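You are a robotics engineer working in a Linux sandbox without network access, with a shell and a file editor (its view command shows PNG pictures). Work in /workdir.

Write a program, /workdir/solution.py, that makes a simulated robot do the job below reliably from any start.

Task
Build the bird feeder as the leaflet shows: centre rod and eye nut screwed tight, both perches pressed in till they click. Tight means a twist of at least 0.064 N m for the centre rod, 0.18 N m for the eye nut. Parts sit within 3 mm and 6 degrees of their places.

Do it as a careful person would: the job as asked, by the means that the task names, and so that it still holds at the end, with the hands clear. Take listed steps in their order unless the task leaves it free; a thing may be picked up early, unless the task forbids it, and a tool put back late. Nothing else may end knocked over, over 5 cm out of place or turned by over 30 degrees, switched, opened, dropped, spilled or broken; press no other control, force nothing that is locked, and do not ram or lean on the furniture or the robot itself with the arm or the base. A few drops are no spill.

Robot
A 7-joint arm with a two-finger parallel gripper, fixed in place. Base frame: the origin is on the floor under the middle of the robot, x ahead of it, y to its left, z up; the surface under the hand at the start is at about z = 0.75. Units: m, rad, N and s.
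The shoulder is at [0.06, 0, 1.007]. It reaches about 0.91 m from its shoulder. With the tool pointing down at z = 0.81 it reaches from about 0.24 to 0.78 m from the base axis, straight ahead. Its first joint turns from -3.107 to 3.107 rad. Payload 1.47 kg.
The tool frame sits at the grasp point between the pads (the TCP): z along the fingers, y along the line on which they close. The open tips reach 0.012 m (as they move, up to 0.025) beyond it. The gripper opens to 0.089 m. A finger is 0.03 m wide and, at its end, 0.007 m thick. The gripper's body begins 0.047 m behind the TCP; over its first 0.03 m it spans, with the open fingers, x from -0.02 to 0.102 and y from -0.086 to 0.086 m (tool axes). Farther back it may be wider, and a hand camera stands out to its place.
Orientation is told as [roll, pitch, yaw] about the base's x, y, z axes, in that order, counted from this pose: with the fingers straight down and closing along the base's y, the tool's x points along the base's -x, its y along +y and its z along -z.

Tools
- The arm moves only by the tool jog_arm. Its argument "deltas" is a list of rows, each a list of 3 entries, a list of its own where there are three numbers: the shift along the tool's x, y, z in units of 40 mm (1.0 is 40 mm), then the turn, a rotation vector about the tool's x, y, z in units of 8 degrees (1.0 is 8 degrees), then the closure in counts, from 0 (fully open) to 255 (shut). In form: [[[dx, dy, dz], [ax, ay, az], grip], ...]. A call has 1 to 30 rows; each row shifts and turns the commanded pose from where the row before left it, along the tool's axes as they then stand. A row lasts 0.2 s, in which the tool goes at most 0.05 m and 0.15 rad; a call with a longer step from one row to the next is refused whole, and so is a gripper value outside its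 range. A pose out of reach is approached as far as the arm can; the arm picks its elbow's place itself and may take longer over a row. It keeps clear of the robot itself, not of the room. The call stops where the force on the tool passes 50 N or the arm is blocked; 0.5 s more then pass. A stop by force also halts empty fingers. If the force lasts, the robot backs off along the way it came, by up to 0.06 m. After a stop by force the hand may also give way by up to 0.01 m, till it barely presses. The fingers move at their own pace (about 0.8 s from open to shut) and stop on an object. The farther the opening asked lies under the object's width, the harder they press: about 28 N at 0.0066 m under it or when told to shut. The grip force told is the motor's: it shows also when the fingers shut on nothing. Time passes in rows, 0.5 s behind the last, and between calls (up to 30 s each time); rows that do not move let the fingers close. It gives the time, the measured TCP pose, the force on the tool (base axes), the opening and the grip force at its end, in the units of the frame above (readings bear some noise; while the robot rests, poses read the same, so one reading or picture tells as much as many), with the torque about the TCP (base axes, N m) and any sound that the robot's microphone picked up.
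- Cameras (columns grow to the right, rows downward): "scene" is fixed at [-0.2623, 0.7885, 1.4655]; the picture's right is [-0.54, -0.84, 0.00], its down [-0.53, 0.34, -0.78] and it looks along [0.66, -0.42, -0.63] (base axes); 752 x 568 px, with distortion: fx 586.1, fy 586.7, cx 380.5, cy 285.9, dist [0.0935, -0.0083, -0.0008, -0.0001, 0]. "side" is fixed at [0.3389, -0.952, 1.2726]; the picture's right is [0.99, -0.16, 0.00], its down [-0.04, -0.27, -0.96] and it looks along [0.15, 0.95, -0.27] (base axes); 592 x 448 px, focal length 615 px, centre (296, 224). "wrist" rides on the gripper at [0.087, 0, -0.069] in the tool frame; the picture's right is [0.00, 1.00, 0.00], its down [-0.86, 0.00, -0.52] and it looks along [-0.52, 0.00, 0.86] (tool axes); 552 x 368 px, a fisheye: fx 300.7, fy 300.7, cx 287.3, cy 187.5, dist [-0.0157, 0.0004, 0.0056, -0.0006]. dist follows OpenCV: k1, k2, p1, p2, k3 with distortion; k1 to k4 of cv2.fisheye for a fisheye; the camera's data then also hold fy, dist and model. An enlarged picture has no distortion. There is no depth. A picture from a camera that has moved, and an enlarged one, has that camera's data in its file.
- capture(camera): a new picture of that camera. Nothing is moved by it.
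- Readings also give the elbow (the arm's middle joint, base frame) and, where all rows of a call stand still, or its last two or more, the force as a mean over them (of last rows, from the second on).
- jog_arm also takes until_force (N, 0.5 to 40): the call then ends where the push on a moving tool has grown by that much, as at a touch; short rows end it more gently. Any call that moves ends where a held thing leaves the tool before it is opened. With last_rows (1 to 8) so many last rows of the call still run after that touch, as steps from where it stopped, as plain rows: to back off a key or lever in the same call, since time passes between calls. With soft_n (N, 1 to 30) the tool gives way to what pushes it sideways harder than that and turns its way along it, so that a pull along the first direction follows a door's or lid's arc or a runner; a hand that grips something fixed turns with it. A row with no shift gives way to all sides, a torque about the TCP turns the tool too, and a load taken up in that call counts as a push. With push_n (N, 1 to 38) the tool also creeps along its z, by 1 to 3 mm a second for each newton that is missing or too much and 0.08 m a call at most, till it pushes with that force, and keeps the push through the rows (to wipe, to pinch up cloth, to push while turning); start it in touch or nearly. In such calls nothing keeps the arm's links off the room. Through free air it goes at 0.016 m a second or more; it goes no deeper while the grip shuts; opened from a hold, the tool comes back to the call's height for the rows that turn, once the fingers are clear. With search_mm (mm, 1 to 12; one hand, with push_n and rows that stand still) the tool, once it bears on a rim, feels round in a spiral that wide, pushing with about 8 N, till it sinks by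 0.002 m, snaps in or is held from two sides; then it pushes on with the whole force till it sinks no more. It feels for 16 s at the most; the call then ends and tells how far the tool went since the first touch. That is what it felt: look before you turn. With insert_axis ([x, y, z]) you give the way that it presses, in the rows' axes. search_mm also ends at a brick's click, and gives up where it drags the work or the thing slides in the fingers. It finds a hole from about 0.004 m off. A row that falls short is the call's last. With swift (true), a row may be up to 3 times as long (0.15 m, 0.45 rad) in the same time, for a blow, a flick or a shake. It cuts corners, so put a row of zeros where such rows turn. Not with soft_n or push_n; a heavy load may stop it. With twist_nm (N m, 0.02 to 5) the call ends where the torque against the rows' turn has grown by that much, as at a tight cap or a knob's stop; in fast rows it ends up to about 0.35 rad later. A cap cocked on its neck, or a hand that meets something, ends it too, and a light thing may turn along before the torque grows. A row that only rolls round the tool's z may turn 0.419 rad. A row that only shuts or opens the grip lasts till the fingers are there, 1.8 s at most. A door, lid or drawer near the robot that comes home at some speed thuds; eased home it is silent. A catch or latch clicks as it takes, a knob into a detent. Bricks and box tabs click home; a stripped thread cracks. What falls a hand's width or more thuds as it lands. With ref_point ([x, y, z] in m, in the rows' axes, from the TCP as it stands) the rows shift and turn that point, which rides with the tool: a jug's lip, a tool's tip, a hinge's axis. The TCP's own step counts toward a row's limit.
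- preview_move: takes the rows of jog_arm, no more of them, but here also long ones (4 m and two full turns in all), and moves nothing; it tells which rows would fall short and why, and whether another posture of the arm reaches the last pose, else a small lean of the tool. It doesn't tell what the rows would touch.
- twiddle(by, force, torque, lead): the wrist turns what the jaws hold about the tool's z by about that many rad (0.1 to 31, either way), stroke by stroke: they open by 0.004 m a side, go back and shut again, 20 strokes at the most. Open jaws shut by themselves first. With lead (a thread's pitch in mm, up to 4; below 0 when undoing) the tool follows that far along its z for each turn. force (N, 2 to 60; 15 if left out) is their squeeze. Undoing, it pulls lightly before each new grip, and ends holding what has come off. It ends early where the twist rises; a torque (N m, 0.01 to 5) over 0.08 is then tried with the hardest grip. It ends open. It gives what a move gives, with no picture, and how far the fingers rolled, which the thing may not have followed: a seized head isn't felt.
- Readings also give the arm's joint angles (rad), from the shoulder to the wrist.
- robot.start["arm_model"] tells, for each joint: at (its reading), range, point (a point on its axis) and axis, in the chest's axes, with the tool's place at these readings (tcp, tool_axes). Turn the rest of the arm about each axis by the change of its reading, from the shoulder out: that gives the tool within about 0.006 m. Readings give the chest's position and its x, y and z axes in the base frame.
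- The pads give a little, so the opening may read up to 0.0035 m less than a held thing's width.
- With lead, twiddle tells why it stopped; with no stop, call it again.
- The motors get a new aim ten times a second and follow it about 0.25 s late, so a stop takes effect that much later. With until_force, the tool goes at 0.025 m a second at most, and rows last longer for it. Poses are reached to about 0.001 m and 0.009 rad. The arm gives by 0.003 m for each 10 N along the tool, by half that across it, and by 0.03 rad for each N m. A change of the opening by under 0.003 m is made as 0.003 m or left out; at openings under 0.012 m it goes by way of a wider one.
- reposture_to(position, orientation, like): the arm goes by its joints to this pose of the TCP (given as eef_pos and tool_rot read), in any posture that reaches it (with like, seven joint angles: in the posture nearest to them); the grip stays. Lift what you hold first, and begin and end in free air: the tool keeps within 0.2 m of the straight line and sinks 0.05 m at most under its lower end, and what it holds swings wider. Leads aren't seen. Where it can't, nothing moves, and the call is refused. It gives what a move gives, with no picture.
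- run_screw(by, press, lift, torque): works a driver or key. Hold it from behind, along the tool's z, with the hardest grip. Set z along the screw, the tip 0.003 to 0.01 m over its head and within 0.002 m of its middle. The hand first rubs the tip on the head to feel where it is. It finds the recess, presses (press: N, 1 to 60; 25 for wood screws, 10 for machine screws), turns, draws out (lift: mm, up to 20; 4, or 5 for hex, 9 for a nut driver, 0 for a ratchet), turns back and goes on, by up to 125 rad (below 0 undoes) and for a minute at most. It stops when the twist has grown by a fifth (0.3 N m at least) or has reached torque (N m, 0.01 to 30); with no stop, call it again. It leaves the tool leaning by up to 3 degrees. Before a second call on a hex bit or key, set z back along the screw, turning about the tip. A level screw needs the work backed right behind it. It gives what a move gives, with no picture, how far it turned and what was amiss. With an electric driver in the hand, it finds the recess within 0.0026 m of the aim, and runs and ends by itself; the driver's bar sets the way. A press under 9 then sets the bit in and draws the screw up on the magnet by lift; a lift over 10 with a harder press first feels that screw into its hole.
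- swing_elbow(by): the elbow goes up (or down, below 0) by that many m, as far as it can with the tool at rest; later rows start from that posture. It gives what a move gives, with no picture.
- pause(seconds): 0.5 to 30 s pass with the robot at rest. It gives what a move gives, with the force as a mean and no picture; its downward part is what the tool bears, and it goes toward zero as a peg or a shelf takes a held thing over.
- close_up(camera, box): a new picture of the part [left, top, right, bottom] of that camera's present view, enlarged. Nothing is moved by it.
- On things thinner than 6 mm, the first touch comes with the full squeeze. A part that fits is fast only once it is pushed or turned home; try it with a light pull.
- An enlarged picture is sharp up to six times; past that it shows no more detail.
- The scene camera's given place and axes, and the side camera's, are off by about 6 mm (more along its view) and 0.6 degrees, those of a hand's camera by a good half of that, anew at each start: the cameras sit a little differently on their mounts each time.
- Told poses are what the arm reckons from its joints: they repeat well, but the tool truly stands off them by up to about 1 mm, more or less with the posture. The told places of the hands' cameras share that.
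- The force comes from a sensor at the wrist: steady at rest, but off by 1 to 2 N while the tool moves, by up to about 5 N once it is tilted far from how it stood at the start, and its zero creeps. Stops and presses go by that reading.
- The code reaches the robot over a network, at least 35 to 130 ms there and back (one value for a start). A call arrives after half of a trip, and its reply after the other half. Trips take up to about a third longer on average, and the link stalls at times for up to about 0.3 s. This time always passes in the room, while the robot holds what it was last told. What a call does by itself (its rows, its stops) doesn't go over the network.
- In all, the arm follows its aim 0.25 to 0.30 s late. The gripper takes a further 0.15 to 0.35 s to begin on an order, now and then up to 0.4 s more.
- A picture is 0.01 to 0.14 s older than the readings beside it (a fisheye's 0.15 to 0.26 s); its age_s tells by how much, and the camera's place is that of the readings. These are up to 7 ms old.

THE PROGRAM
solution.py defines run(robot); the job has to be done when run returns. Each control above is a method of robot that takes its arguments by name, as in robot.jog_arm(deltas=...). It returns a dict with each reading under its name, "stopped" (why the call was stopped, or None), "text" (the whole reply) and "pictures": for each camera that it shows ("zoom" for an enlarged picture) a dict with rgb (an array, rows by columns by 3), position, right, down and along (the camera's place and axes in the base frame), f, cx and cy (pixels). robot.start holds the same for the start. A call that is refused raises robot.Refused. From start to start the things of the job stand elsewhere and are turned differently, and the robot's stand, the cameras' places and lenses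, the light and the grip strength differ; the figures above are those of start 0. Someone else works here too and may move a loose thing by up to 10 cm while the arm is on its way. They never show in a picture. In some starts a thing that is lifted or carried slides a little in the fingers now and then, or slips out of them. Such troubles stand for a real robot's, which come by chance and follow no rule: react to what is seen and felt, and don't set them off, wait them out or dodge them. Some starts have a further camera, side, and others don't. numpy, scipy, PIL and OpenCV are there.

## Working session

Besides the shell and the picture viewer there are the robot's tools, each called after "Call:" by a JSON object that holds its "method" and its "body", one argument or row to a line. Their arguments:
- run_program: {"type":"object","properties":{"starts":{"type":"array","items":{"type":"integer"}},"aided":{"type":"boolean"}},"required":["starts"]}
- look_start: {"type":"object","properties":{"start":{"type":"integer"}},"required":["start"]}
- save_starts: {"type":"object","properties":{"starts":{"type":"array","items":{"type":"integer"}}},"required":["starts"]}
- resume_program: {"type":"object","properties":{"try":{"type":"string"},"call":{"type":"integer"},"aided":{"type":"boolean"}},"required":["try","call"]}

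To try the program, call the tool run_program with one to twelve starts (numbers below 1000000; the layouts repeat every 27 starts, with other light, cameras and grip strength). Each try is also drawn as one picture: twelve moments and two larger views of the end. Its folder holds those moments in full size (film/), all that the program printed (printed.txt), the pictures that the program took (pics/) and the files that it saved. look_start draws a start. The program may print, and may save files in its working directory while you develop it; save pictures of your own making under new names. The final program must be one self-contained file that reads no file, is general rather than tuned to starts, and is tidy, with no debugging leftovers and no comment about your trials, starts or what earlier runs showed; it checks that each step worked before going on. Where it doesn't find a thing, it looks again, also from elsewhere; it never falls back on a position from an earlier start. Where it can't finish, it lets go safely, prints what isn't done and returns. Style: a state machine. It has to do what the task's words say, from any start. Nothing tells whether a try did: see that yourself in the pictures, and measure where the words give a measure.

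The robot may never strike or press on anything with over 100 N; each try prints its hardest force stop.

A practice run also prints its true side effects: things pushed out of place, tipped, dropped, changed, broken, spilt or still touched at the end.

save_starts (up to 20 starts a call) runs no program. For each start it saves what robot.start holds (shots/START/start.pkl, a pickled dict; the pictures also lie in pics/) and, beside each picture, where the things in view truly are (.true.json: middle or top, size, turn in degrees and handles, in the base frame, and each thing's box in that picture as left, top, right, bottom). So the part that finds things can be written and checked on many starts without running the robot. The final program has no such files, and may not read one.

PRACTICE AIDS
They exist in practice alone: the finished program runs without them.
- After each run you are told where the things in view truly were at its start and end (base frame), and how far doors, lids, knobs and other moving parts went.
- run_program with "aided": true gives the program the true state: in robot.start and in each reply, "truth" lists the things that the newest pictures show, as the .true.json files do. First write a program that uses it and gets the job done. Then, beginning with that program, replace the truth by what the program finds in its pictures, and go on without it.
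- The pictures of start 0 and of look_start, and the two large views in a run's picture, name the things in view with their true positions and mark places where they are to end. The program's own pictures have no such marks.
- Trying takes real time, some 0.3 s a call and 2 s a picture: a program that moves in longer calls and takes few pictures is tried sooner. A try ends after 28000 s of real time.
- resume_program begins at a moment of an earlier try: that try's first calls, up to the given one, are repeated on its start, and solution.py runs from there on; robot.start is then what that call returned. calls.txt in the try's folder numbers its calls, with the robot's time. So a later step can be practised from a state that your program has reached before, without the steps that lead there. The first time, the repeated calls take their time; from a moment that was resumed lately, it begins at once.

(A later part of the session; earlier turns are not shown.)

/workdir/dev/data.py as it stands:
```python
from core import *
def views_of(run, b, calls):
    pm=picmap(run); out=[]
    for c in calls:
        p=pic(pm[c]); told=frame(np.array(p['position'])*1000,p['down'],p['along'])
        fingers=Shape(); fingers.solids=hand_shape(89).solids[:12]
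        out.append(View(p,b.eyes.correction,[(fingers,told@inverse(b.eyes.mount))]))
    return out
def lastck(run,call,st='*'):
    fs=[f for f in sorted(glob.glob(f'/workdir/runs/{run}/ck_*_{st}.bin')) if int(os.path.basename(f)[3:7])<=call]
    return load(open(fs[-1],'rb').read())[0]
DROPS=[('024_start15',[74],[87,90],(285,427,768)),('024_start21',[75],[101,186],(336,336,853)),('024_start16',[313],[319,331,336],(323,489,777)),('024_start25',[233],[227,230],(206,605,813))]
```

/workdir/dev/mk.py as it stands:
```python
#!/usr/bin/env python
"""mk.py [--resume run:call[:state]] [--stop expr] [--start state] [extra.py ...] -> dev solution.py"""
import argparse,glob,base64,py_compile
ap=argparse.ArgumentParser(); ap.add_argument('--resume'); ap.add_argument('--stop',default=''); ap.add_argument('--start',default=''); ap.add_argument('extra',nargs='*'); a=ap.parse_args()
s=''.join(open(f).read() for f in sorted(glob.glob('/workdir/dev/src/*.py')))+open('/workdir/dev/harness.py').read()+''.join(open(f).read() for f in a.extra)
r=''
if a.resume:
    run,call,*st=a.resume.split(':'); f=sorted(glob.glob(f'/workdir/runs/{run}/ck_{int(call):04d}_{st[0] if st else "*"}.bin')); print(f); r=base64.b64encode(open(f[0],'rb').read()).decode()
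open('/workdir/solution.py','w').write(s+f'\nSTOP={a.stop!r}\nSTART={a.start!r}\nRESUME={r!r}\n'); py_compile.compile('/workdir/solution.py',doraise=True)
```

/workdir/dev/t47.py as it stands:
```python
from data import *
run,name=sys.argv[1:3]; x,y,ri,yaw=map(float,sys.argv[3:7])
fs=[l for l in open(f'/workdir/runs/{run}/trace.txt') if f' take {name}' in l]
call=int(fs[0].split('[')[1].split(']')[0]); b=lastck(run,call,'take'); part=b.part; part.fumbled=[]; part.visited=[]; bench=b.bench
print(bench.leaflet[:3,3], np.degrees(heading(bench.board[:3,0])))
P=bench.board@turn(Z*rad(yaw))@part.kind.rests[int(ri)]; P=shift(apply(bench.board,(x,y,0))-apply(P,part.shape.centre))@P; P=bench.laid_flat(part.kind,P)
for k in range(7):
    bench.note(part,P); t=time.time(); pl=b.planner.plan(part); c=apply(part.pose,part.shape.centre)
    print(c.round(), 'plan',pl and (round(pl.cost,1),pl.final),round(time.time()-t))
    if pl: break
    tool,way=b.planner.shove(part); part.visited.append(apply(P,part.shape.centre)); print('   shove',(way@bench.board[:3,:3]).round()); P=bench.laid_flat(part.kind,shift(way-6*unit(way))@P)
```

```bash
cd /workdir/dev; cat /tmp/o200.txt; pkill -f t47.py; ./strip.py /tmp/final.py; awk 'length>120' /tmp/final.py | head; ./mk.py; df -h /workdir | tail -1
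```

```text
[ -5.33 222.88  -6.98] -45.32635488010797
[-115.  158.   17.] plan None 10
   shove [-43.  -0.   0.]
[-152.  158.   17.] plan None 9
   shove [-21. -37.  -0.]
[-170.  126.   17.] plan None 3
   shove [21. 37.  0.]
[-152.  158.   17.] plan None 9
   shove [91.  1. -0.]
[-67. 158.  17.] plan None 8
   shove [91.  1. -0.]
[ 18. 159.  17.] plan (np.float64(15.4), False) 2
leftover 491         likeness = max(np.trace(place[:3, :3].T @ pose[:3, :3] @ twin[:3, :3]) for twin in self.twins)
undefined set()
2637 lines
/dev/vda        252G   43G   39G  53% /
```

Call:
{"method": "run_program", "body": {
  "starts": [2722,2711,2713,2714,2717,2718,2719,2720]
}}

```text
start 2722: the program ran to its end; ended at 1391 s after 918 calls; force stops 0; side effects: none; picture: runs/034_start2722/film.png
truly, at the start (base frame, m): seed wedge middle [0.032, 0.452, 0.78], turned 132.0 degrees; gable wall middle [0.159, 0.548, 0.82], turned -45.0 degrees; clear pane middle [0.253, 0.585, 0.796], turned -45.0 degrees; trough board middle [0.52, 0.011, 0.78], turned -45.0 degrees; seed cup middle [0.576, 0.366, 0.778], turned -121.0 degrees; gable wall middle [0.216, 0.491, 0.82], turned 135.0 degrees; clear pane middle [0.281, 0.614, 0.796], turned -45.0 degrees; trough board middle [0.548, 0.039, 0.78], turned -45.0 degrees; seed cup middle [0.503, -0.07, 0.766], turned -44.0 degrees; feeder roof middle [0.721, 0.214, 0.79], turned 43.0 degrees; centre rod middle [0.205, 0.368, 0.835], turned -45.0 degrees; perch middle [0.59, 0.067, 0.775], turned -45.0 degrees; perch middle [0.616, 0.093, 0.775], turned -45.0 degrees; eye nut middle [0.126, 0.335, 0.761], turned -169.0 degrees; feeder floor middle [0.403, 0.318, 0.778], turned -45.0 degrees; feeder project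 board middle [0.4, 0.315, 0.764], turned -45.0 degrees
truly, at the end (base frame, m): seed wedge middle [0.402, 0.318, 0.786], turned 135.0 degrees; gable wall middle [0.363, 0.358, 0.822], turned -45.0 degrees; clear pane middle [0.426, 0.343, 0.824], turned 135.0 degrees; trough board middle [0.36, 0.277, 0.782], turned -45.0 degrees; seed cup middle [0.468, 0.252, 0.784], turned 99.0 degrees; gable wall middle [0.442, 0.279, 0.822], turned 135.0 degrees; clear pane middle [0.379, 0.294, 0.824], turned -45.0 degrees; trough board middle [0.444, 0.36, 0.782], turned -45.0 degrees; seed cup middle [0.336, 0.386, 0.784], turned 31.0 degrees; feeder roof middle [0.402, 0.32, 0.872], turned -45.0 degrees; centre rod middle [0.402, 0.319, 0.842], turned -46.0 degrees; perch middle [0.343, 0.26, 0.793], turned 135.0 degrees; perch middle [0.462, 0.378, 0.793], turned 135.0 degrees; eye nut middle [0.402, 0.319, 0.925], turned -16.0 degrees; feeder floor middle [0.402, 0.319, 0.778], turned -45.0 degrees; feeder project board middle [0.399, 0.315, 0.764], turned -45.0 degrees
Centre rod: tight at 0.12 N m.
First perch: it has clicked.
Second perch: it has clicked.
Eye nut: tight at 0.37 N m.
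The bird feeder is built.

start 2711: the program ran to its end; ended at 1673 s after 1040 calls; force stops 0; side effects: none; picture: runs/034_start2711/film.png
truly, at the start (base frame, m): seed wedge middle [0.069, 0.426, 0.78], turned 96.0 degrees; gable wall middle [0.159, 0.548, 0.82], turned -45.0 degrees; clear pane middle [0.253, 0.585, 0.796], turned -45.0 degrees; trough board middle [0.52, 0.011, 0.78], turned -45.0 degrees; seed cup middle [0.432, 0.003, 0.766], turned -42.0 degrees; gable wall middle [0.216, 0.491, 0.82], turned 135.0 degrees; clear pane middle [0.281, 0.614, 0.796], turned -45.0 degrees; trough board middle [0.548, 0.039, 0.78], turned -45.0 degrees; seed cup middle [0.602, -0.046, 0.778], turned 155.0 degrees; feeder roof middle [0.725, 0.159, 0.786], turned -43.0 degrees; centre rod middle [0.205, 0.368, 0.835], turned -45.0 degrees; perch middle [0.59, 0.067, 0.775], turned -45.0 degrees; perch middle [0.616, 0.093, 0.775], turned -45.0 degrees; eye nut middle [0.258, 0.45, 0.769], turned 60.0 degrees; feeder floor middle [0.403, 0.318, 0.778], turned -45.0 degrees; feeder project board middle [0.4, 0.315, 0.764], turned -45.0 degrees
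truly, at the end (base frame, m): seed wedge middle [0.403, 0.318, 0.786], turned 135.0 degrees; gable wall middle [0.364, 0.358, 0.822], turned -45.0 degrees; clear pane middle [0.428, 0.341, 0.824], turned 135.0 degrees; trough board middle [0.361, 0.276, 0.782], turned -45.0 degrees; seed cup middle [0.469, 0.252, 0.784], turned -120.0 degrees; gable wall middle [0.443, 0.277, 0.822], turned 135.0 degrees; clear pane middle [0.38, 0.293, 0.824], turned -45.0 degrees; trough board middle [0.445, 0.359, 0.782], turned 135.0 degrees; seed cup middle [0.337, 0.384, 0.784], turned 157.0 degrees; feeder roof middle [0.404, 0.317, 0.872], turned -45.0 degrees; centre rod middle [0.403, 0.318, 0.842], turned -71.0 degrees; perch middle [0.343, 0.258, 0.793], turned -45.0 degrees; perch middle [0.463, 0.377, 0.793], turned -45.0 degrees; eye nut middle [0.403, 0.318, 0.925], turned 81.0 degrees; feeder floor middle [0.403, 0.318, 0.778], turned -45.0 degrees; feeder project board middle [0.4, 0.315, 0.764], turned -45.0 degrees
Centre rod: it slipped out of the fingers.
Centre rod: tight at 0.17 N m.
Second trough board: it slipped out of the fingers.
First perch: it has clicked.
Second perch: it has clicked.
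Eye nut: it slipped out of the fingers.
Eye nut: it slipped out of the fingers.
Eye nut: a pose is out of reach.
Eye nut: a pose is out of reach.
Eye nut: a pose is out of reach.
Eye nut: it slipped out of the fingers.
Eye nut: tight at 0.27 N m.
The bird feeder is built.

start 2713: the program ran to its end; ended at 1660 s after 1005 calls; force stops 0; side effects: none; picture: runs/034_start2713/film.png
truly, at the start (base frame, m): seed wedge middle [0.066, 0.476, 0.78], turned 149.0 degrees; gable wall middle [0.088, 0.619, 0.82], turned -45.0 degrees; clear pane middle [0.182, 0.656, 0.796], turned -45.0 degrees; trough board middle [0.449, 0.081, 0.78], turned -45.0 degrees; seed cup middle [0.282, 0.213, 0.778], turned -141.0 degrees; gable wall middle [0.145, 0.562, 0.82], turned 135.0 degrees; clear pane middle [0.211, 0.684, 0.796], turned -45.0 degrees; trough board middle [0.477, 0.11, 0.78], turned -45.0 degrees; seed cup middle [0.477, 0.445, 0.778], turned -42.0 degrees; feeder roof middle [0.663, 0.204, 0.787], turned -140.0 degrees; centre rod middle [0.134, 0.438, 0.835], turned -45.0 degrees; perch middle [0.52, 0.138, 0.775], turned -45.0 degrees; perch middle [0.545, 0.163, 0.775], turned -45.0 degrees; eye nut middle [0.286, 0.677, 0.765], turned 146.0 degrees; feeder floor middle [0.332, 0.389, 0.778], turned -45.0 degrees; feeder project board middle [0.329, 0.385, 0.764], turned -45.0 degrees
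truly, at the end (base frame, m): seed wedge middle [0.332, 0.388, 0.786], turned 135.0 degrees; gable wall middle [0.292, 0.427, 0.822], turned -45.0 degrees; clear pane middle [0.357, 0.412, 0.824], turned -45.0 degrees; trough board middle [0.29, 0.346, 0.782], turned 135.0 degrees; seed cup middle [0.265, 0.454, 0.784], turned 92.0 degrees; gable wall middle [0.372, 0.348, 0.822], turned 135.0 degrees; clear pane middle [0.308, 0.363, 0.824], turned -45.0 degrees; trough board middle [0.374, 0.43, 0.782], turned 135.0 degrees; seed cup middle [0.399, 0.321, 0.784], turned -27.0 degrees; feeder roof middle [0.331, 0.388, 0.872], turned 135.0 degrees; centre rod middle [0.332, 0.388, 0.842], turned 90.0 degrees; perch middle [0.273, 0.328, 0.793], turned -45.0 degrees; perch middle [0.391, 0.447, 0.793], turned -45.0 degrees; eye nut middle [0.332, 0.388, 0.925], turned 19.0 degrees; feeder floor middle [0.332, 0.388, 0.778], turned -45.0 degrees; feeder project board middle [0.329, 0.385, 0.764], turned -45.0 degrees
Centre rod: tight at 0.14 N m.
First pane: it does not sit in its place.
Second pane: it slipped out of the fingers.
First trough board: it slipped out of the fingers.
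First perch: it has clicked.
Second perch: it has clicked.
Eye nut: tight at 0.26 N m.
The bird feeder is built.

start 2714: the program ran to its end; ended at 2362 s after 1401 calls; force stops 0; side effects: none; picture: runs/034_start2714/film.png
truly, at the start (base frame, m): seed wedge middle [0.281, 0.624, 0.78], turned 37.0 degrees; gable wall middle [0.124, 0.654, 0.82], turned -45.0 degrees; clear pane middle [0.218, 0.692, 0.796], turned -45.0 degrees; trough board middle [0.484, 0.117, 0.78], turned -45.0 degrees; seed cup middle [0.254, 0.256, 0.766], turned -43.0 degrees; gable wall middle [0.18, 0.597, 0.82], turned 135.0 degrees; clear pane middle [0.246, 0.72, 0.796], turned -45.0 degrees; trough board middle [0.513, 0.145, 0.78], turned -45.0 degrees; seed cup middle [0.332, 0.234, 0.778], turned 94.0 degrees; feeder roof middle [0.624, 0.323, 0.79], turned -138.0 degrees; centre rod middle [0.17, 0.474, 0.835], turned -45.0 degrees; perch middle [0.555, 0.173, 0.775], turned -45.0 degrees; perch middle [0.581, 0.199, 0.775], turned -45.0 degrees; eye nut middle [0.192, 0.341, 0.763], turned -5.0 degrees; feeder floor middle [0.368, 0.424, 0.778], turned -45.0 degrees; feeder project board middle [0.364, 0.421, 0.764], turned -45.0 degrees
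truly, at the end (base frame, m): seed wedge middle [0.368, 0.423, 0.786], turned -45.0 degrees; gable wall middle [0.328, 0.463, 0.822], turned -45.0 degrees; clear pane middle [0.392, 0.446, 0.824], turned -45.0 degrees; trough board middle [0.326, 0.382, 0.782], turned 135.0 degrees; seed cup middle [0.435, 0.356, 0.784], turned 180.0 degrees; gable wall middle [0.408, 0.383, 0.822], turned 135.0 degrees; clear pane middle [0.344, 0.398, 0.824], turned 135.0 degrees; trough board middle [0.41, 0.465, 0.782], turned 135.0 degrees; seed cup middle [0.302, 0.489, 0.784], turned 44.0 degrees; feeder roof middle [0.368, 0.423, 0.872], turned 135.0 degrees; centre rod middle [0.368, 0.423, 0.842], turned -156.0 degrees; perch middle [0.308, 0.364, 0.793], turned -45.0 degrees; perch middle [0.428, 0.482, 0.793], turned -45.0 degrees; eye nut middle [0.368, 0.423, 0.925], turned 158.0 degrees; feeder floor middle [0.368, 0.423, 0.778], turned -45.0 degrees; feeder project board middle [0.364, 0.421, 0.764], turned -45.0 degrees
Centre rod: it slipped out of the fingers.
Centre rod: tight at 0.13 N m.
Second pane: it slipped out of the fingers.
Second pane: it slipped out of the fingers.
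First perch: it has clicked.
Second perch: it has clicked.
Eye nut: it slipped out of the fingers.
Eye nut: tight at 0.58 N m.
The bird feeder is built.

start 2717: the program ran to its end; ended at 1491 s after 971 calls; force stops 0; side effects: none; picture: runs/034_start2717/film.png
truly, at the start (base frame, m): seed wedge middle [0.319, 0.337, 0.78], turned 103.0 degrees; gable wall middle [0.45, 0.325, 0.82], turned -90.0 degrees; clear pane middle [0.543, 0.285, 0.796], turned -90.0 degrees; trough board middle [0.325, -0.31, 0.78], turned -90.0 degrees; seed cup middle [0.296, -0.2, 0.778], turned -40.0 degrees; gable wall middle [0.45, 0.245, 0.82], turned 90.0 degrees; clear pane middle [0.583, 0.285, 0.796], turned -90.0 degrees; trough board middle [0.365, -0.31, 0.78], turned -90.0 degrees; seed cup middle [0.604, 0.045, 0.778], turned 40.0 degrees; feeder roof middle [0.597, -0.333, 0.79], turned -171.0 degrees; centre rod middle [0.355, 0.165, 0.835], turned -90.0 degrees; perch middle [0.415, -0.32, 0.775], turned -90.0 degrees; perch middle [0.451, -0.32, 0.775], turned -90.0 degrees; eye nut middle [0.568, 0.384, 0.769], turned 12.0 degrees; feeder floor middle [0.46, -0.01, 0.778], turned -90.0 degrees; feeder project board middle [0.455, -0.01, 0.764], turned -90.0 degrees
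truly, at the end (base frame, m): seed wedge middle [0.46, -0.01, 0.786], turned -90.0 degrees; gable wall middle [0.461, 0.046, 0.822], turned -91.0 degrees; clear pane middle [0.495, -0.01, 0.823], turned -91.0 degrees; trough board middle [0.401, -0.01, 0.782], turned 90.0 degrees; seed cup middle [0.461, 0.083, 0.784], turned -136.0 degrees; gable wall middle [0.46, -0.067, 0.822], turned 89.0 degrees; clear pane middle [0.426, -0.009, 0.824], turned -91.0 degrees; trough board middle [0.519, -0.011, 0.782], turned 90.0 degrees; seed cup middle [0.46, -0.104, 0.784], turned 45.0 degrees; feeder roof middle [0.46, -0.011, 0.872], turned 89.0 degrees; centre rod middle [0.46, -0.01, 0.842], turned -91.0 degrees; perch middle [0.376, -0.01, 0.793], turned -91.0 degrees; perch middle [0.544, -0.011, 0.793], turned -91.0 degrees; eye nut middle [0.46, -0.01, 0.925], turned 34.0 degrees; feeder floor middle [0.46, -0.01, 0.778], turned -91.0 degrees; feeder project board middle [0.455, -0.01, 0.764], turned -90.0 degrees
Centre rod: tight at 0.16 N m.
First perch: it has clicked.
Second perch: it has clicked.
Eye nut: it slipped out of the fingers.
Eye nut: tight at 0.27 N m.
The bird feeder is built.

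start 2718: the program ran to its end; ended at 1297 s after 831 calls; force stops 0; side effects: none; picture: runs/034_start2718/film.png
truly, at the start (base frame, m): seed wedge middle [0.029, 0.525, 0.78], turned -128.0 degrees; gable wall middle [0.124, 0.583, 0.82], turned -45.0 degrees; clear pane middle [0.218, 0.621, 0.796], turned -45.0 degrees; trough board middle [0.484, 0.046, 0.78], turned -45.0 degrees; seed cup middle [0.491, 0.223, 0.778], turned 50.0 degrees; gable wall middle [0.18, 0.527, 0.82], turned 135.0 degrees; clear pane middle [0.246, 0.649, 0.796], turned -45.0 degrees; trough board middle [0.513, 0.074, 0.78], turned -45.0 degrees; seed cup middle [0.294, 0.225, 0.778], turned 71.0 degrees; feeder roof middle [0.703, 0.231, 0.79], turned 24.0 degrees; centre rod middle [0.17, 0.403, 0.835], turned -45.0 degrees; perch middle [0.555, 0.103, 0.775], turned -45.0 degrees; perch middle [0.581, 0.128, 0.775], turned -45.0 degrees; eye nut middle [0.571, 0.359, 0.769], turned -166.0 degrees; feeder floor middle [0.368, 0.354, 0.778], turned -45.0 degrees; feeder project board middle [0.364, 0.35, 0.764], turned -45.0 degrees
truly, at the end (base frame, m): seed wedge middle [0.369, 0.353, 0.786], turned -45.0 degrees; gable wall middle [0.33, 0.394, 0.822], turned -45.0 degrees; clear pane middle [0.393, 0.378, 0.824], turned -45.0 degrees; trough board middle [0.327, 0.312, 0.782], turned 135.0 degrees; seed cup middle [0.436, 0.286, 0.784], turned -90.0 degrees; gable wall middle [0.409, 0.314, 0.822], turned 135.0 degrees; clear pane middle [0.344, 0.33, 0.824], turned -45.0 degrees; trough board middle [0.411, 0.395, 0.782], turned 135.0 degrees; seed cup middle [0.303, 0.42, 0.784], turned 71.0 degrees; feeder roof middle [0.369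, 0.353, 0.872], turned -45.0 degrees; centre rod middle [0.369, 0.354, 0.842], turned -45.0 degrees; perch middle [0.309, 0.294, 0.793], turned -45.0 degrees; perch middle [0.428, 0.413, 0.793], turned -45.0 degrees; eye nut middle [0.369, 0.354, 0.925], turned 63.0 degrees; feeder floor middle [0.369, 0.354, 0.778], turned -45.0 degrees; feeder project board middle [0.364, 0.35, 0.764], turned -45.0 degrees
Centre rod: tight at 0.16 N m.
First perch: it has clicked.
Second perch: it has clicked.
Eye nut: tight at 0.30 N m.
The bird feeder is built.

start 2719: the program ran to its end; ended at 1947 s after 1255 calls; force stops 0; side effects: none; picture: runs/034_start2719/film.png
truly, at the start (base frame, m): seed wedge middle [0.051, 0.512, 0.78], turned 149.0 degrees; gable wall middle [0.159, 0.548, 0.82], turned -45.0 degrees; clear pane middle [0.253, 0.585, 0.796], turned -45.0 degrees; trough board middle [0.52, 0.011, 0.78], turned -45.0 degrees; seed cup middle [0.217, 0.31, 0.778], turned 55.0 degrees; gable wall middle [0.216, 0.491, 0.82], turned 135.0 degrees; clear pane middle [0.281, 0.614, 0.796], turned -45.0 degrees; trough board middle [0.548, 0.039, 0.78], turned -45.0 degrees; seed cup middle [0.327, 0.165, 0.778], turned -21.0 degrees; feeder roof middle [0.741, 0.164, 0.788], turned -71.0 degrees; centre rod middle [0.205, 0.368, 0.835], turned -45.0 degrees; perch middle [0.59, 0.067, 0.775], turned -45.0 degrees; perch middle [0.616, 0.093, 0.775], turned -45.0 degrees; eye nut middle [0.423, 0.511, 0.768], turned 151.0 degrees; feeder floor middle [0.403, 0.318, 0.778], turned -45.0 degrees; feeder project board middle [0.4, 0.315, 0.764], turned -45.0 degrees
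truly, at the end (base frame, m): seed wedge middle [0.402, 0.318, 0.786], turned -46.0 degrees; gable wall middle [0.362, 0.361, 0.822], turned -45.0 degrees; trough board middle [0.361, 0.277, 0.782], turned -46.0 degrees; seed cup middle [0.468, 0.251, 0.784], turned 179.0 degrees; gable wall middle [0.443, 0.277, 0.822], turned 134.0 degrees; clear pane middle [0.379, 0.295, 0.824], turned 134.0 degrees; trough board middle [0.445, 0.359, 0.782], turned 134.0 degrees; seed cup middle [0.337, 0.385, 0.784], turned -27.0 degrees; feeder roof middle [0.403, 0.319, 0.873], turned -46.0 degrees; centre rod middle [0.403, 0.318, 0.842], turned -46.0 degrees; perch middle [0.343, 0.259, 0.793], turned -46.0 degrees; perch middle [0.463, 0.377, 0.793], turned -46.0 degrees; eye nut middle [0.403, 0.318, 0.925], turned 135.0 degrees; feeder floor middle [0.403, 0.318, 0.778], turned -46.0 degrees; feeder project board middle [0.399, 0.315, 0.764], turned -45.0 degrees
Centre rod: tight at 0.15 N m.
Second pane: it does not sit in its place.
Second pane: it does not sit in its place.
Second pane: it does not sit in its place.
Second pane: it does not sit in its place.
First trough board: it does not go in.
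First perch: it has clicked.
Second perch: it has clicked.
Eye nut: it slipped out of the fingers.
Eye nut: tight at 0.27 N m.
The bird feeder is built.

start 2720: the program ran to its end; ended at 2236 s after 1226 calls; force stops 0; side effects: bf lip2 on the floor; picture: runs/034_start2720/film.png
truly, at the start (base frame, m): seed wedge middle [0.357, 0.407, 0.78], turned -60.0 degrees; gable wall middle [0.5, 0.375, 0.82], turned -90.0 degrees; clear pane middle [0.593, 0.335, 0.796], turned -90.0 degrees; trough board middle [0.375, -0.26, 0.78], turned -90.0 degrees; seed cup middle [0.371, -0.148, 0.778], turned 74.0 degrees; gable wall middle [0.5, 0.295, 0.82], turned 90.0 degrees; clear pane middle [0.633, 0.335, 0.796], turned -90.0 degrees; trough board middle [0.415, -0.26, 0.78], turned -90.0 degrees; seed cup middle [0.367, -0.077, 0.778], turned -68.0 degrees; feeder roof middle [0.643, -0.305, 0.784], turned 74.0 degrees; centre rod middle [0.405, 0.215, 0.835], turned -90.0 degrees; perch middle [0.465, -0.27, 0.775], turned -90.0 degrees; perch middle [0.501, -0.27, 0.775], turned -90.0 degrees; eye nut middle [0.348, 0.143, 0.769], turned -165.0 degrees
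truly, at the end (base frame, m): seed wedge middle [0.51, 0.04, 0.786], turned 90.0 degrees; gable wall middle [0.51, 0.096, 0.822], turned -90.0 degrees; clear pane middle [0.544, 0.04, 0.824], turned 90.0 degrees; trough board middle [0.375, -0.26, 0.78], turned -90.0 degrees; seed cup middle [0.371, -0.148, 0.778], turned 74.0 degrees; gable wall middle [0.51, -0.016, 0.822], turned 89.0 degrees; clear pane middle [0.476, 0.04, 0.824], turned -90.0 degrees; seed cup middle [0.367, -0.077, 0.778], turned -68.0 degrees; feeder roof middle [0.643, -0.305, 0.784], turned 74.0 degrees; centre rod middle [0.51, 0.04, 0.842], turned -90.0 degrees; perch middle [0.465, -0.27, 0.775], turned -90.0 degrees; perch middle [0.501, -0.27, 0.775], turned -90.0 degrees; eye nut middle [0.345, 0.142, 0.769], turned -165.0 degrees
Centre rod: tight at 0.12 N m.
First pane: the fingers did not get it.
First trough board: it slipped out of the fingers.
First trough board: it has moved.
First trough board: it has moved.
First trough board: it has moved.
First trough board: it slipped out of the fingers.
First trough board: it has moved.
First trough board: it has moved.
First trough board: it has moved.
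First trough board: it has moved.
First trough board: it has moved.
First trough board: it has moved.
First trough board: it slipped out of the fingers.
First trough board: it is not where it was.
First trough board: the fingers can't get at it.
First trough board: it has moved.
First trough board: it has moved.
First trough board: given up.
Not done: first trough board, second trough board, first seed cup, second seed cup, first perch, second perch, roof, eye nut.
```

```bash
cd /workdir/runs/034_start2720; awk '/locate first trough/{f=1} f' trace.txt | grep -v "find first" | cut -c1-200 | head -230
```

```text
    [421] t=695 locate first trough board
    seen at 0.71 0.70 [ 0.07 -0.07 -0.1   0.   -0.23  0.14]
    moved [ 0.79  1.39 -0.58  0.   -0.02 -0.07] 
    [428] t=713 take first trough board
    plan 2.11 True False 6 [70.    0.   15.47] [-0.34  0.   -0.94] 0.00 [ 0. -0.  1.] [ 0. -0.  1.]
    hover 0.96 [-0.11  0.45 -0.19 -0.   -0.01  0.07]
    gap 6.00 [-0.52  0.02  0.2 ] [ 0.05  0.3   0.14 -0.38  0.08  0.05] None
    [436] t=728 lift first trough board
    in hand 0.47 0.80 212.00 [0.41 0.41 0.22] [-2.82  0.    7.02 -0.   -1.87 -0.  ] 
    [440] t=731 carry first trough board
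    [444] t=739 line_up first trough board
    floor 0.95 89.00 [-0.85 -1.01 -0.08 -0.   -0.   -0.01]
    in hand 0.80 0.94 119.00 [0.28 0.31 0.02] [-0.11  0.    3.03  0.   -3.18  0.  ] 
    [448] t=740 measure first trough board
    in hand 0.41 0.87 230.58 [0.48 0.48 0.36] [-1.9   0.    5.13  0.   -2.37 -0.  ] 
    NOTE mended True [ 0.84 60.01 11.08]
    [453] t=747 carry first trough board
    heard: thud
    SETBACK it slipped out of the fingers
    [454] t=753 recover first trough board
    [456] t=756 search first trough board
    [469] t=781 locate first trough board
    close [(1097, 1.17, 0.84), (1096, 1.17, 0.84), (735, 1.1, 0.6)]
    moved [-0.17 -1.79  1.1  -2.8  -0.14 -0.45] 
    [479] t=804 take first trough board
    plan 15.06 False True 28 [44  0 14] [-0.5   0.87  0.  ] 0.00 [ 0.16 -0.99 -0.06] [ 0.98 -0.17 -0.  ]
    hover 0.65 [ 0.31 -1.59 -0.19  0.03 -0.02  0.13]
    gap 27.90 [-0.52 -0.18  0.16] [-0.22 -0.18  0.57  0.13 -0.09 -0.55] None
    [488] t=829 lift first trough board
    in hand 0.66 0.68 75.00 [ 0.02  0.02 -0.21 -0.21 -0.26 -0.28 -0.24 -0.13] [-1.4  -0.    0.26  0.    0.4   0.  ] 
    [492] t=832 carry first trough board
    [495] t=840 line_up first trough board
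    in hand 0.62 0.67 165.88 [ 0.06  0.02 -0.11 -0.09 -0.23 -0.18 -0.22 -0.24] [ 0.25  0.   -1.23 -0.   -1.07 -0.  ] 
    [498] t=841 set_down first trough board
    set 0.35 [-0.31  0.25  0.38  0.14  0.13  0.21] [-1.1 -1.7  1. ] 27.90 stopped in row 19: t
    [501] t=849 locate first trough board
    close [(1033, 1.1, 0.84), (738, 0.99, 0.67), (709, 0.89, 0.72)]
    moved [-30.03  59.21  28.19 140.77 110.39   2.26] 
    SETBACK it has moved
    [511] t=870 recover first trough board
    [513] t=877 locate first trough board
    close [(1181, 1.32, 0.81), (1180, 1.32, 0.81), (877, 1.19, 0.66)]
    moved [-0.58  0.35 -0.25  0.09 -0.35  0.44] 
    [523] t=895 take first trough board
    plan 12.28 False True 28 [22.   2.4 14. ] [-0.5  -0.87  0.  ] 0.00 [ 0.24  0.97 -0.03] [0.98 0.17 0.  ]
    hover 0.74 [-0.32  0.69 -0.3  -0.01  0.02  0.17]
    gap 27.90 [-0.38 -0.55  0.01] [ 0.08  0.    0.48 -0.12  0.37  0.18] None
    [530] t=911 lift first trough board
    in hand 0.75 0.75 117.00 [ 0.   -0.21 -0.38 -0.25 -0.36 -0.5  -0.53 -0.52] [-0.93  0.   -0.4  -0.    0.28  0.  ] 
    [534] t=914 carry first trough board
    [539] t=927 line_up first trough board
    in hand 0.48 0.72 139.87 [ 0.24  0.24  0.11  0.02 -0.13 -0.06 -0.15 -0.18] [-2.4   0.   -0.46 -0.   -1.91 -0.  ] 
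    [542] t=928 measure first trough board
    in hand 0.74 0.75 186.00 [ 0.    0.   -0.43 -0.34 -0.45 -0.49 -0.55 -0.52] [-1.19  0.    0.29 -0.    1.8   0.  ] 
    [547] t=935 carry first trough board
    [550] t=942 line_up first trough board
    in hand 0.58 0.72 139.87 [ 0.14  0.14  0.01  0.05 -0.24 -0.17 -0.22 -0.27] [-5.07  0.    1.67 -0.    0.12  0.  ] 
    [553] t=944 measure first trough board
    in hand 0.28 0.79 192.00 [ 0.49  0.49  0.04  0.49  0.07 -0.03 -0.07 -0.05] [-4.82  0.    3.44 -0.    3.92  0.  ] 
    NOTE mended False [-345.77  -24.     65.06]
    [558] t=951 carry first trough board
    [561] t=958 line_up first trough board
    in hand 0.69 0.74 138.87 [ 0.06  0.06 -0.11 -0.06 -0.31 -0.31 -0.35 -0.38] [-2.27  0.    1.04 -0.   -0.27 -0.  ] 
    [564] t=959 set_down first trough board
    set 13.35 [-0.3   0.04 13.32  0.16 -0.02  0.11] [-1.  -1.6  1.2] 27.90 stopped in row 9: th
    set 1.14 [ 1.54  0.53  1.1   0.16 -0.08  0.11] [-0.9 -1.6  0.9] 27.90 stopped in row 16: t
    [568] t=969 locate first trough board
    close [(1045, 1.17, 0.8), (773, 0.97, 0.72), (754, 0.95, 0.71)]
    moved [-28.55 -58.12   0.57   0.39   0.3  -76.82] 
    SETBACK it has moved
    [578] t=991 recover first trough board
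    [580] t=998 locate first trough board
    close [(1171, 1.34, 0.78), (1158, 1.33, 0.78), (933, 1.24, 0.68)]
    moved [  0.17  -0.54  27.64  -1.73 179.54  -2.84] 
    [592] t=1018 take first trough board
    plan 12.90 False True 28 [ 0.   2.4 14. ] [-0.71 -0.71  0.  ] 0.00 [ 0.24  0.97 -0.03] [0.98 0.17 0.  ]
    hover 0.68 [-0.77  0.32 -0.58  0.04  0.05  0.19]
    gap 27.90 [-0.54 -1.1   0.23] [-0.38  0.24 -0.02 -0.21 -0.06 -0.28] None
    [600] t=1036 lift first trough board
    in hand 0.68 0.68 130.00 [ 0.01 -0.   -0.26 -0.25 -0.32 -0.39 -0.41 -0.42] [-1.66  0.    0.69  0.    0.04  0.  ] 
    [604] t=1039 carry first trough board
    [607] t=1049 line_up first trough board
    in hand 0.69 0.73 120.87 [ 0.05 -0.05 -0.17 -0.18 -0.34 -0.42 -0.39 -0.42] [-2.66  0.   -0.17 -0.   -1.31 -0.  ] 
    [610] t=1050 measure first trough board
    in hand 0.65 0.65 215.00 [ 0.   -0.03 -0.37 -0.36 -0.41 -0.43 -0.45 -0.45] [-0.51  0.    0.45 -0.    0.22  0.  ] 
    [615] t=1057 carry first trough board
    [618] t=1064 line_up first trough board
    in hand 0.69 0.73 120.87 [ 0.05  0.02 -0.16 -0.19 -0.38 -0.43 -0.36 -0.42] [-2.46  0.   -0.37 -0.   -1.35 -0.  ] 
    [621] t=1065 measure first trough board
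    in hand 0.75 0.75 214.00 [ 0.   -0.01 -0.4  -0.45 -0.52 -0.5  -0.54 -0.53] [-0.53  0.   -0.02 -0.    0.09  0.  ] 
    [625] t=1071 carry first trough board
    [628] t=1078 line_up first trough board
    in hand 0.70 0.72 120.85 [ 0.04  0.01 -0.16 -0.12 -0.37 -0.44 -0.39 -0.41] [-2.88  0.   -0.23 -0.   -1.56 -0.  ] 
    [631] t=1080 set_down first trough board
    set 0.62 [ 0.02 -0.12  0.63 -0.03  0.15  0.16] [-0.8 -1.   0.8] 27.90 stopped in row 18: t
    [634] t=1087 locate first trough board
    close [(1023, 1.11, 0.83), (764, 0.92, 0.75), (733, 1.0, 0.66)]
    moved [-29.47 -59.87   3.    -1.78   1.09 -75.99] 
    SETBACK it has moved
    [644] t=1108 recover first trough board
    [646] t=1115 locate first trough board
    close [(1201, 1.32, 0.82), (1192, 1.31, 0.82), (849, 1.19, 0.64)]
    moved [ -0.37  -0.46  27.76  -0.47 179.7    0.46] 
    [656] t=1133 take first trough board
    plan 13.08 False True 28 [ 0.   2.4 14. ] [ 0.71 -0.71  0.  ] 0.00 [-0.24  0.97  0.03] [-0.98  0.17 -0.  ]
    hover 0.68 [-0.63  0.55 -0.14  0.06 -0.03  0.19]
    gap 27.90 [-0.79 -1.08  0.96] [-0.57 -0.41 -0.39  0.23 -0.13 -0.08] None
    [663] t=1151 lift first trough board
    in hand 0.64 0.66 131.00 [ 0.01  0.01 -0.21 -0.27 -0.34 -0.37 -0.36 -0.38] [-2.97 -0.    1.33 -0.   -0.04  0.  ] 
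    [667] t=1154 carry first trough board
    [670] t=1164 line_up first trough board
    in hand 0.68 0.68 119.86 [ 0.02 -0.03 -0.17 -0.19 -0.36 -0.4  -0.37 -0.41] [-2.57  0.   -0.32 -0.   -1.06 -0.  ] 
    [673] t=1165 set_down first trough board
    set 0.90 [-0.72 -0.11  0.93  0.11  0.1   0.18] [-0.5 -1.1  0.6] 27.90 stopped in row 18: t
    [676] t=1173 locate first trough board
    close [(453, 0.62, 0.66), (447, 0.58, 0.69), (338, 0.59, 0.51)]
    moved [   1.35   -1.61   26.33   17.01 -177.83   -0.72] 
    [686] t=1193 take first trough board
    plan 7.61 False True 28 [ 0  0 14] [-0.87 -0.5   0.  ] 0.00 [0.78 0.63 0.03] [0.98 0.17 0.  ]
    hover 0.81 [ 0.58 -1.03 -0.1  -0.36  0.04  0.88]
    gap 27.90 [ 0.   -0.7   0.57] [ 0.12 -0.56 -0.19 -0.15 -0.3  -0.14] None
    [693] t=1214 lift first trough board
    in hand 0.75 0.77 161.00 [ 0.02 -0.13 -0.37  0.02  0.02  0.02  0.02  0.02] [ 0.44  0.   -0.44 -0.    1.32 -0.  ] 
    [697] t=1217 carry first trough board
    [699] t=1221 line_up first trough board
    in hand 0.60 0.76 148.88 [ 0.16  0.13 -0.24  0.16  0.16  0.16  0.16  0.16] [ 0.67  0.    0.4  -0.    2.71 -0.  ] 
    [702] t=1222 measure first trough board
    in hand 0.52 0.79 188.00 [ 0.27  0.14 -0.05  0.27  0.27  0.27  0.27  0.27] [ 2.1  -0.   -0.34  0.    2.65  0.  ] 
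    [706] t=1227 carry first trough board
    SETBACK it slipped out of the fingers
    [707] t=1231 recover first trough board
    [709] t=1234 search first trough board
    [720] t=1253 locate first trough board
    close [(1140, 1.28, 0.8), (1139, 1.27, 0.8), (925, 1.17, 0.71)]
    moved [ 0.31  0.23 -0.21  2.5  -0.03  0.04] 
    [729] t=1275 take first trough board
    plan 12.48 False True 28 [22  0 14] [-0.5   0.87  0.  ] 0.00 [ 0.23 -0.97 -0.03] [ 0.98 -0.17 -0.  ]
    hover 0.72 [-0.43 -0.14 -0.51 -0.04 -0.05  0.09]
    gap 27.90 [-0.27 -0.55 -0.14] [ 0.24 -0.08  1.85  0.12 -0.09  0.14] None
    [736] t=1294 lift first trough board
    in hand 0.61 0.61 143.00 [-0.02 -0.21 -0.24 -0.26 -0.26 -0.4  -0.39 -0.37] [ 1.25 -0.   -2.12 -0.    0.96  0.  ] 
    [740] t=1297 carry first trough board
    [745] t=1309 line_up first trough board
    in hand 0.67 0.66 137.88 [-0.01 -0.   -0.02 -0.12 -0.34 -0.26 -0.35 -0.36] [-5.19  0.    3.43 -0.   -2.11 -0.  ] 
    [748] t=1310 set_down first trough board
    set 0.65 [ 0.25 -0.42  0.6  -0.19  0.24  0.03] [-0.9 -2.1  1.4] 27.90 stopped in row 17: t
    [751] t=1318 locate first trough board
    close [(1018, 1.08, 0.85), (869, 0.99, 0.79), (797, 1.09, 0.66)]
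    moved [-30.56  58.63  26.13 141.27 109.44   2.62] 
    SETBACK it has moved
    [762] t=1340 recover first trough board
    [764] t=1348 locate first trough board
    close [(1169, 1.35, 0.78), (1144, 1.32, 0.78), (874, 1.22, 0.65)]
    moved [   0.28    0.6    27.78   -0.38 -179.99   -0.75] 
    [774] t=1366 take first trough board
    plan 15.26 False True 28 [ 0  0 14] [0.5  0.87 0.  ] 0.00 [-0.24 -0.97 -0.03] [-0.98 -0.17  0.  ]
    hover 0.82 [-0.74  0.9  -0.55  0.01  0.09  0.04]
    gap 27.90 [-0.76 -0.52  0.34] [ 0.25 -0.65  0.85 -0.07 -0.11  0.09] None
    [781] t=1382 lift first trough board
    in hand 0.71 0.74 139.00 [ 0.03  0.02 -0.35  0.03  0.03  0.03  0.03  0.03] [-1.36  0.    0.97 -0.   -0.25  0.  ] 
    [785] t=1385 carry first trough board
    [790] t=1398 line_up first trough board
    in hand 0.54 0.71 128.87 [0.18 0.13 0.03 0.18 0.18 0.18 0.18 0.18] [-2.47  0.   -1.68 -0.   -2.59  0.  ] 
    [793] t=1399 measure first trough board
    in hand 0.69 0.69 221.00 [ 0.    0.   -0.34  0.    0.    0.    0.    0.  ] [-1.16  0.    0.44 -0.   -0.05  0.  ] 
    [798] t=1406 carry first trough board
    [802] t=1414 line_up first trough board
    in hand 0.70 0.71 130.86 [ 0.02 -0.07 -0.15  0.02  0.02  0.02  0.02  0.02] [-2.39  0.   -0.29 -0.   -1.93  0.  ] 
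    [805] t=1415 set_down first trough board
    set 0.65 [ 0.01 -0.25  0.68 -0.12  0.21 -0.06] [-1.2 -1.6  1. ] 27.90 stopped in row 18: t
    [808] t=1423 locate first trough board
    close [(1022, 1.13, 0.82), (828, 1.0, 0.74), (716, 1.0, 0.64)]
    moved [ 29.08  59.32  -0.69  -3.75  -0.86 104.35] 
    SETBACK it has moved
    [818] t=1444 recover first trough board
    [820] t=1452 locate first trough board
    close [(1113, 1.33, 0.75), (1113, 1.33, 0.75), (851, 1.18, 0.65)]
    moved [ -0.26  -0.24  27.72  -0.09 179.83   1.24] 
    [831] t=1471 take first trough board
    plan 14.31 False True 28 [22.   2.4 14. ] [-0.71 -0.71  0.  ] 0.00 [ 0.23  0.97 -0.02] [0.98 0.17 0.  ]
    hover 0.51 [-0.69 -0.7  -0.12 -0.18 -0.04  0.25]
    gap 27.90 [-0.85 -1.02  0.44] [ 0.45  0.76  1.22 -0.13  0.27  0.49] None
    [839] t=1491 lift first trough board
    in hand 0.80 0.81 106.00 [ 0.   -0.23 -0.33 -0.26 -0.51 -0.55 -0.56 -0.54] [-0.66 -0.    0.38 -0.   -0.1   0.  ] 
    [843] t=1494 carry first trough board
    [846] t=1503 line_up first trough board
    in hand 0.74 0.75 132.85 [ 0.01  0.01 -0.19 -0.19 -0.54 -0.39 -0.37 -0.4 ] [-1.8   0.    0.52 -0.   -1.09  0.  ] 
    [849] t=1504 set_down first trough board
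    set 0.47 [-0.64 -0.55  0.44  0.11 -0.02  0.12] [-1.1 -1.5  1.2] 27.90 stopped in row 18: t
    [852] t=1512 locate first trough board
    close [(1016, 1.09, 0.84), (927, 1.07, 0.78), (804, 0.98, 0.74)]
    moved [ -28.93  -59.25   30.44  140.47 -109.81   -1.85] 
    SETBACK it has moved
    [862] t=1533 recover first trough board
    [864] t=1541 locate first trough board
    close [(1206, 1.35, 0.8), (1157, 1.29, 0.8), (852, 1.19, 0.64)]
    moved [ -0.68  -0.08   0.37   0.43  -0.57 179.73] 
    [874] t=1559 take first trough board
    plan 12.90 False True 28 [ 0.   2.4 14. ] [ 0.71 -0.71  0.  ] 0.00 [-0.24  0.97  0.03] [-0.98  0.17 -0.  ]
    hover 0.67 [-0.52  0.43 -0.29  0.08  0.01  0.18]
    gap 27.90 [-0.87 -1.07  0.46] [-0.25  0.18 -0.11 -0.07  0.14 -0.11] None
    [881] t=1578 lift first trough board
    in hand 0.66 0.67 134.00 [ 0.01  0.01 -0.25 -0.26 -0.32 -0.39 -0.38 -0.4 ] [-1.35  0.    0.69  0.    0.    0.  ] 
    [885] t=1581 carry first trough board
    [888] t=1591 line_up first trough board
    in hand 0.68 0.70 119.85 [ 0.04  0.   -0.17 -0.18 -0.34 -0.41 -0.38 -0.38] [-2.73  0.   -0.01 -0.   -1.61 -0.  ] 
    [891] t=1592 measure first trough board
    in hand 0.65 0.72 215.00 [ 0.08 -0.   -0.32 -0.35 -0.41 -0.44 -0.42 -0.44] [-1.11  0.    0.87 -0.    0.33  0.  ] 
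    [896] t=1599 carry first trough board
    [899] t=1606 line_up first trough board
    in hand 0.67 0.70 119.86 [ 0.05  0.02 -0.16 -0.1  -0.35 -0.4  -0.36 -0.38] [-3.01  0.   -0.29 -0.   -1.88 -0.  ] 
    [902] t=1607 measure first trough board
    in hand 0.66 0.72 218.00 [ 0.05  0.01 -0.33 -0.36 -0.33 -0.45 -0.46 -0.47] [-1.16  0.    0.78 -0.    0.32  0.  ] 
    [906] t=1613 carry first trough board
    [909] t=1620 line_up first trough board
    in hand 0.69 0.75 123.87 [ 0.08  0.08 -0.15 -0.2  -0.34 -0.42 -0.38 -0.42] [-5.47  0.    4.05 -0.   -2.28 -0.  ] 
    [912] t=1621 set_down first trough board
    set 4.21 [-0.03  0.18  4.22  0.07  0.   -0.02] [-1.  -1.1  0.8] 27.90 stopped in row 15: t
    [915] t=1628 locate first trough board
    close [(1028, 1.1, 0.84), (1004, 1.1, 0.82), (817, 0.98, 0.75)]
    moved [  30.18  -59.03   28.81  109.75 -141.09   -2.28] 
    SETBACK it has moved
    [925] t=1649 recover first trough board
    [927] t=1657 locate first trough board
    close [(1181, 1.34, 0.79), (1172, 1.33, 0.79), (720, 0.96, 0.67)]
    moved [ -0.41   0.56  27.92  -0.01 179.94   0.52] 
    [937] t=1675 take first trough board
    plan 13.24 False True 28 [22  0 14] [-0.5  -0.87  0.  ] 0.00 [ 0.24  0.97 -0.03] [0.98 0.17 0.  ]
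    hover 0.95 [ 0.47 -0.11 -0.64 -0.02  0.04  0.07]
    gap 27.90 [-0.66 -0.57  0.28] [-0.28  0.12  0.95 -0.02 -0.19  0.1 ] None
```

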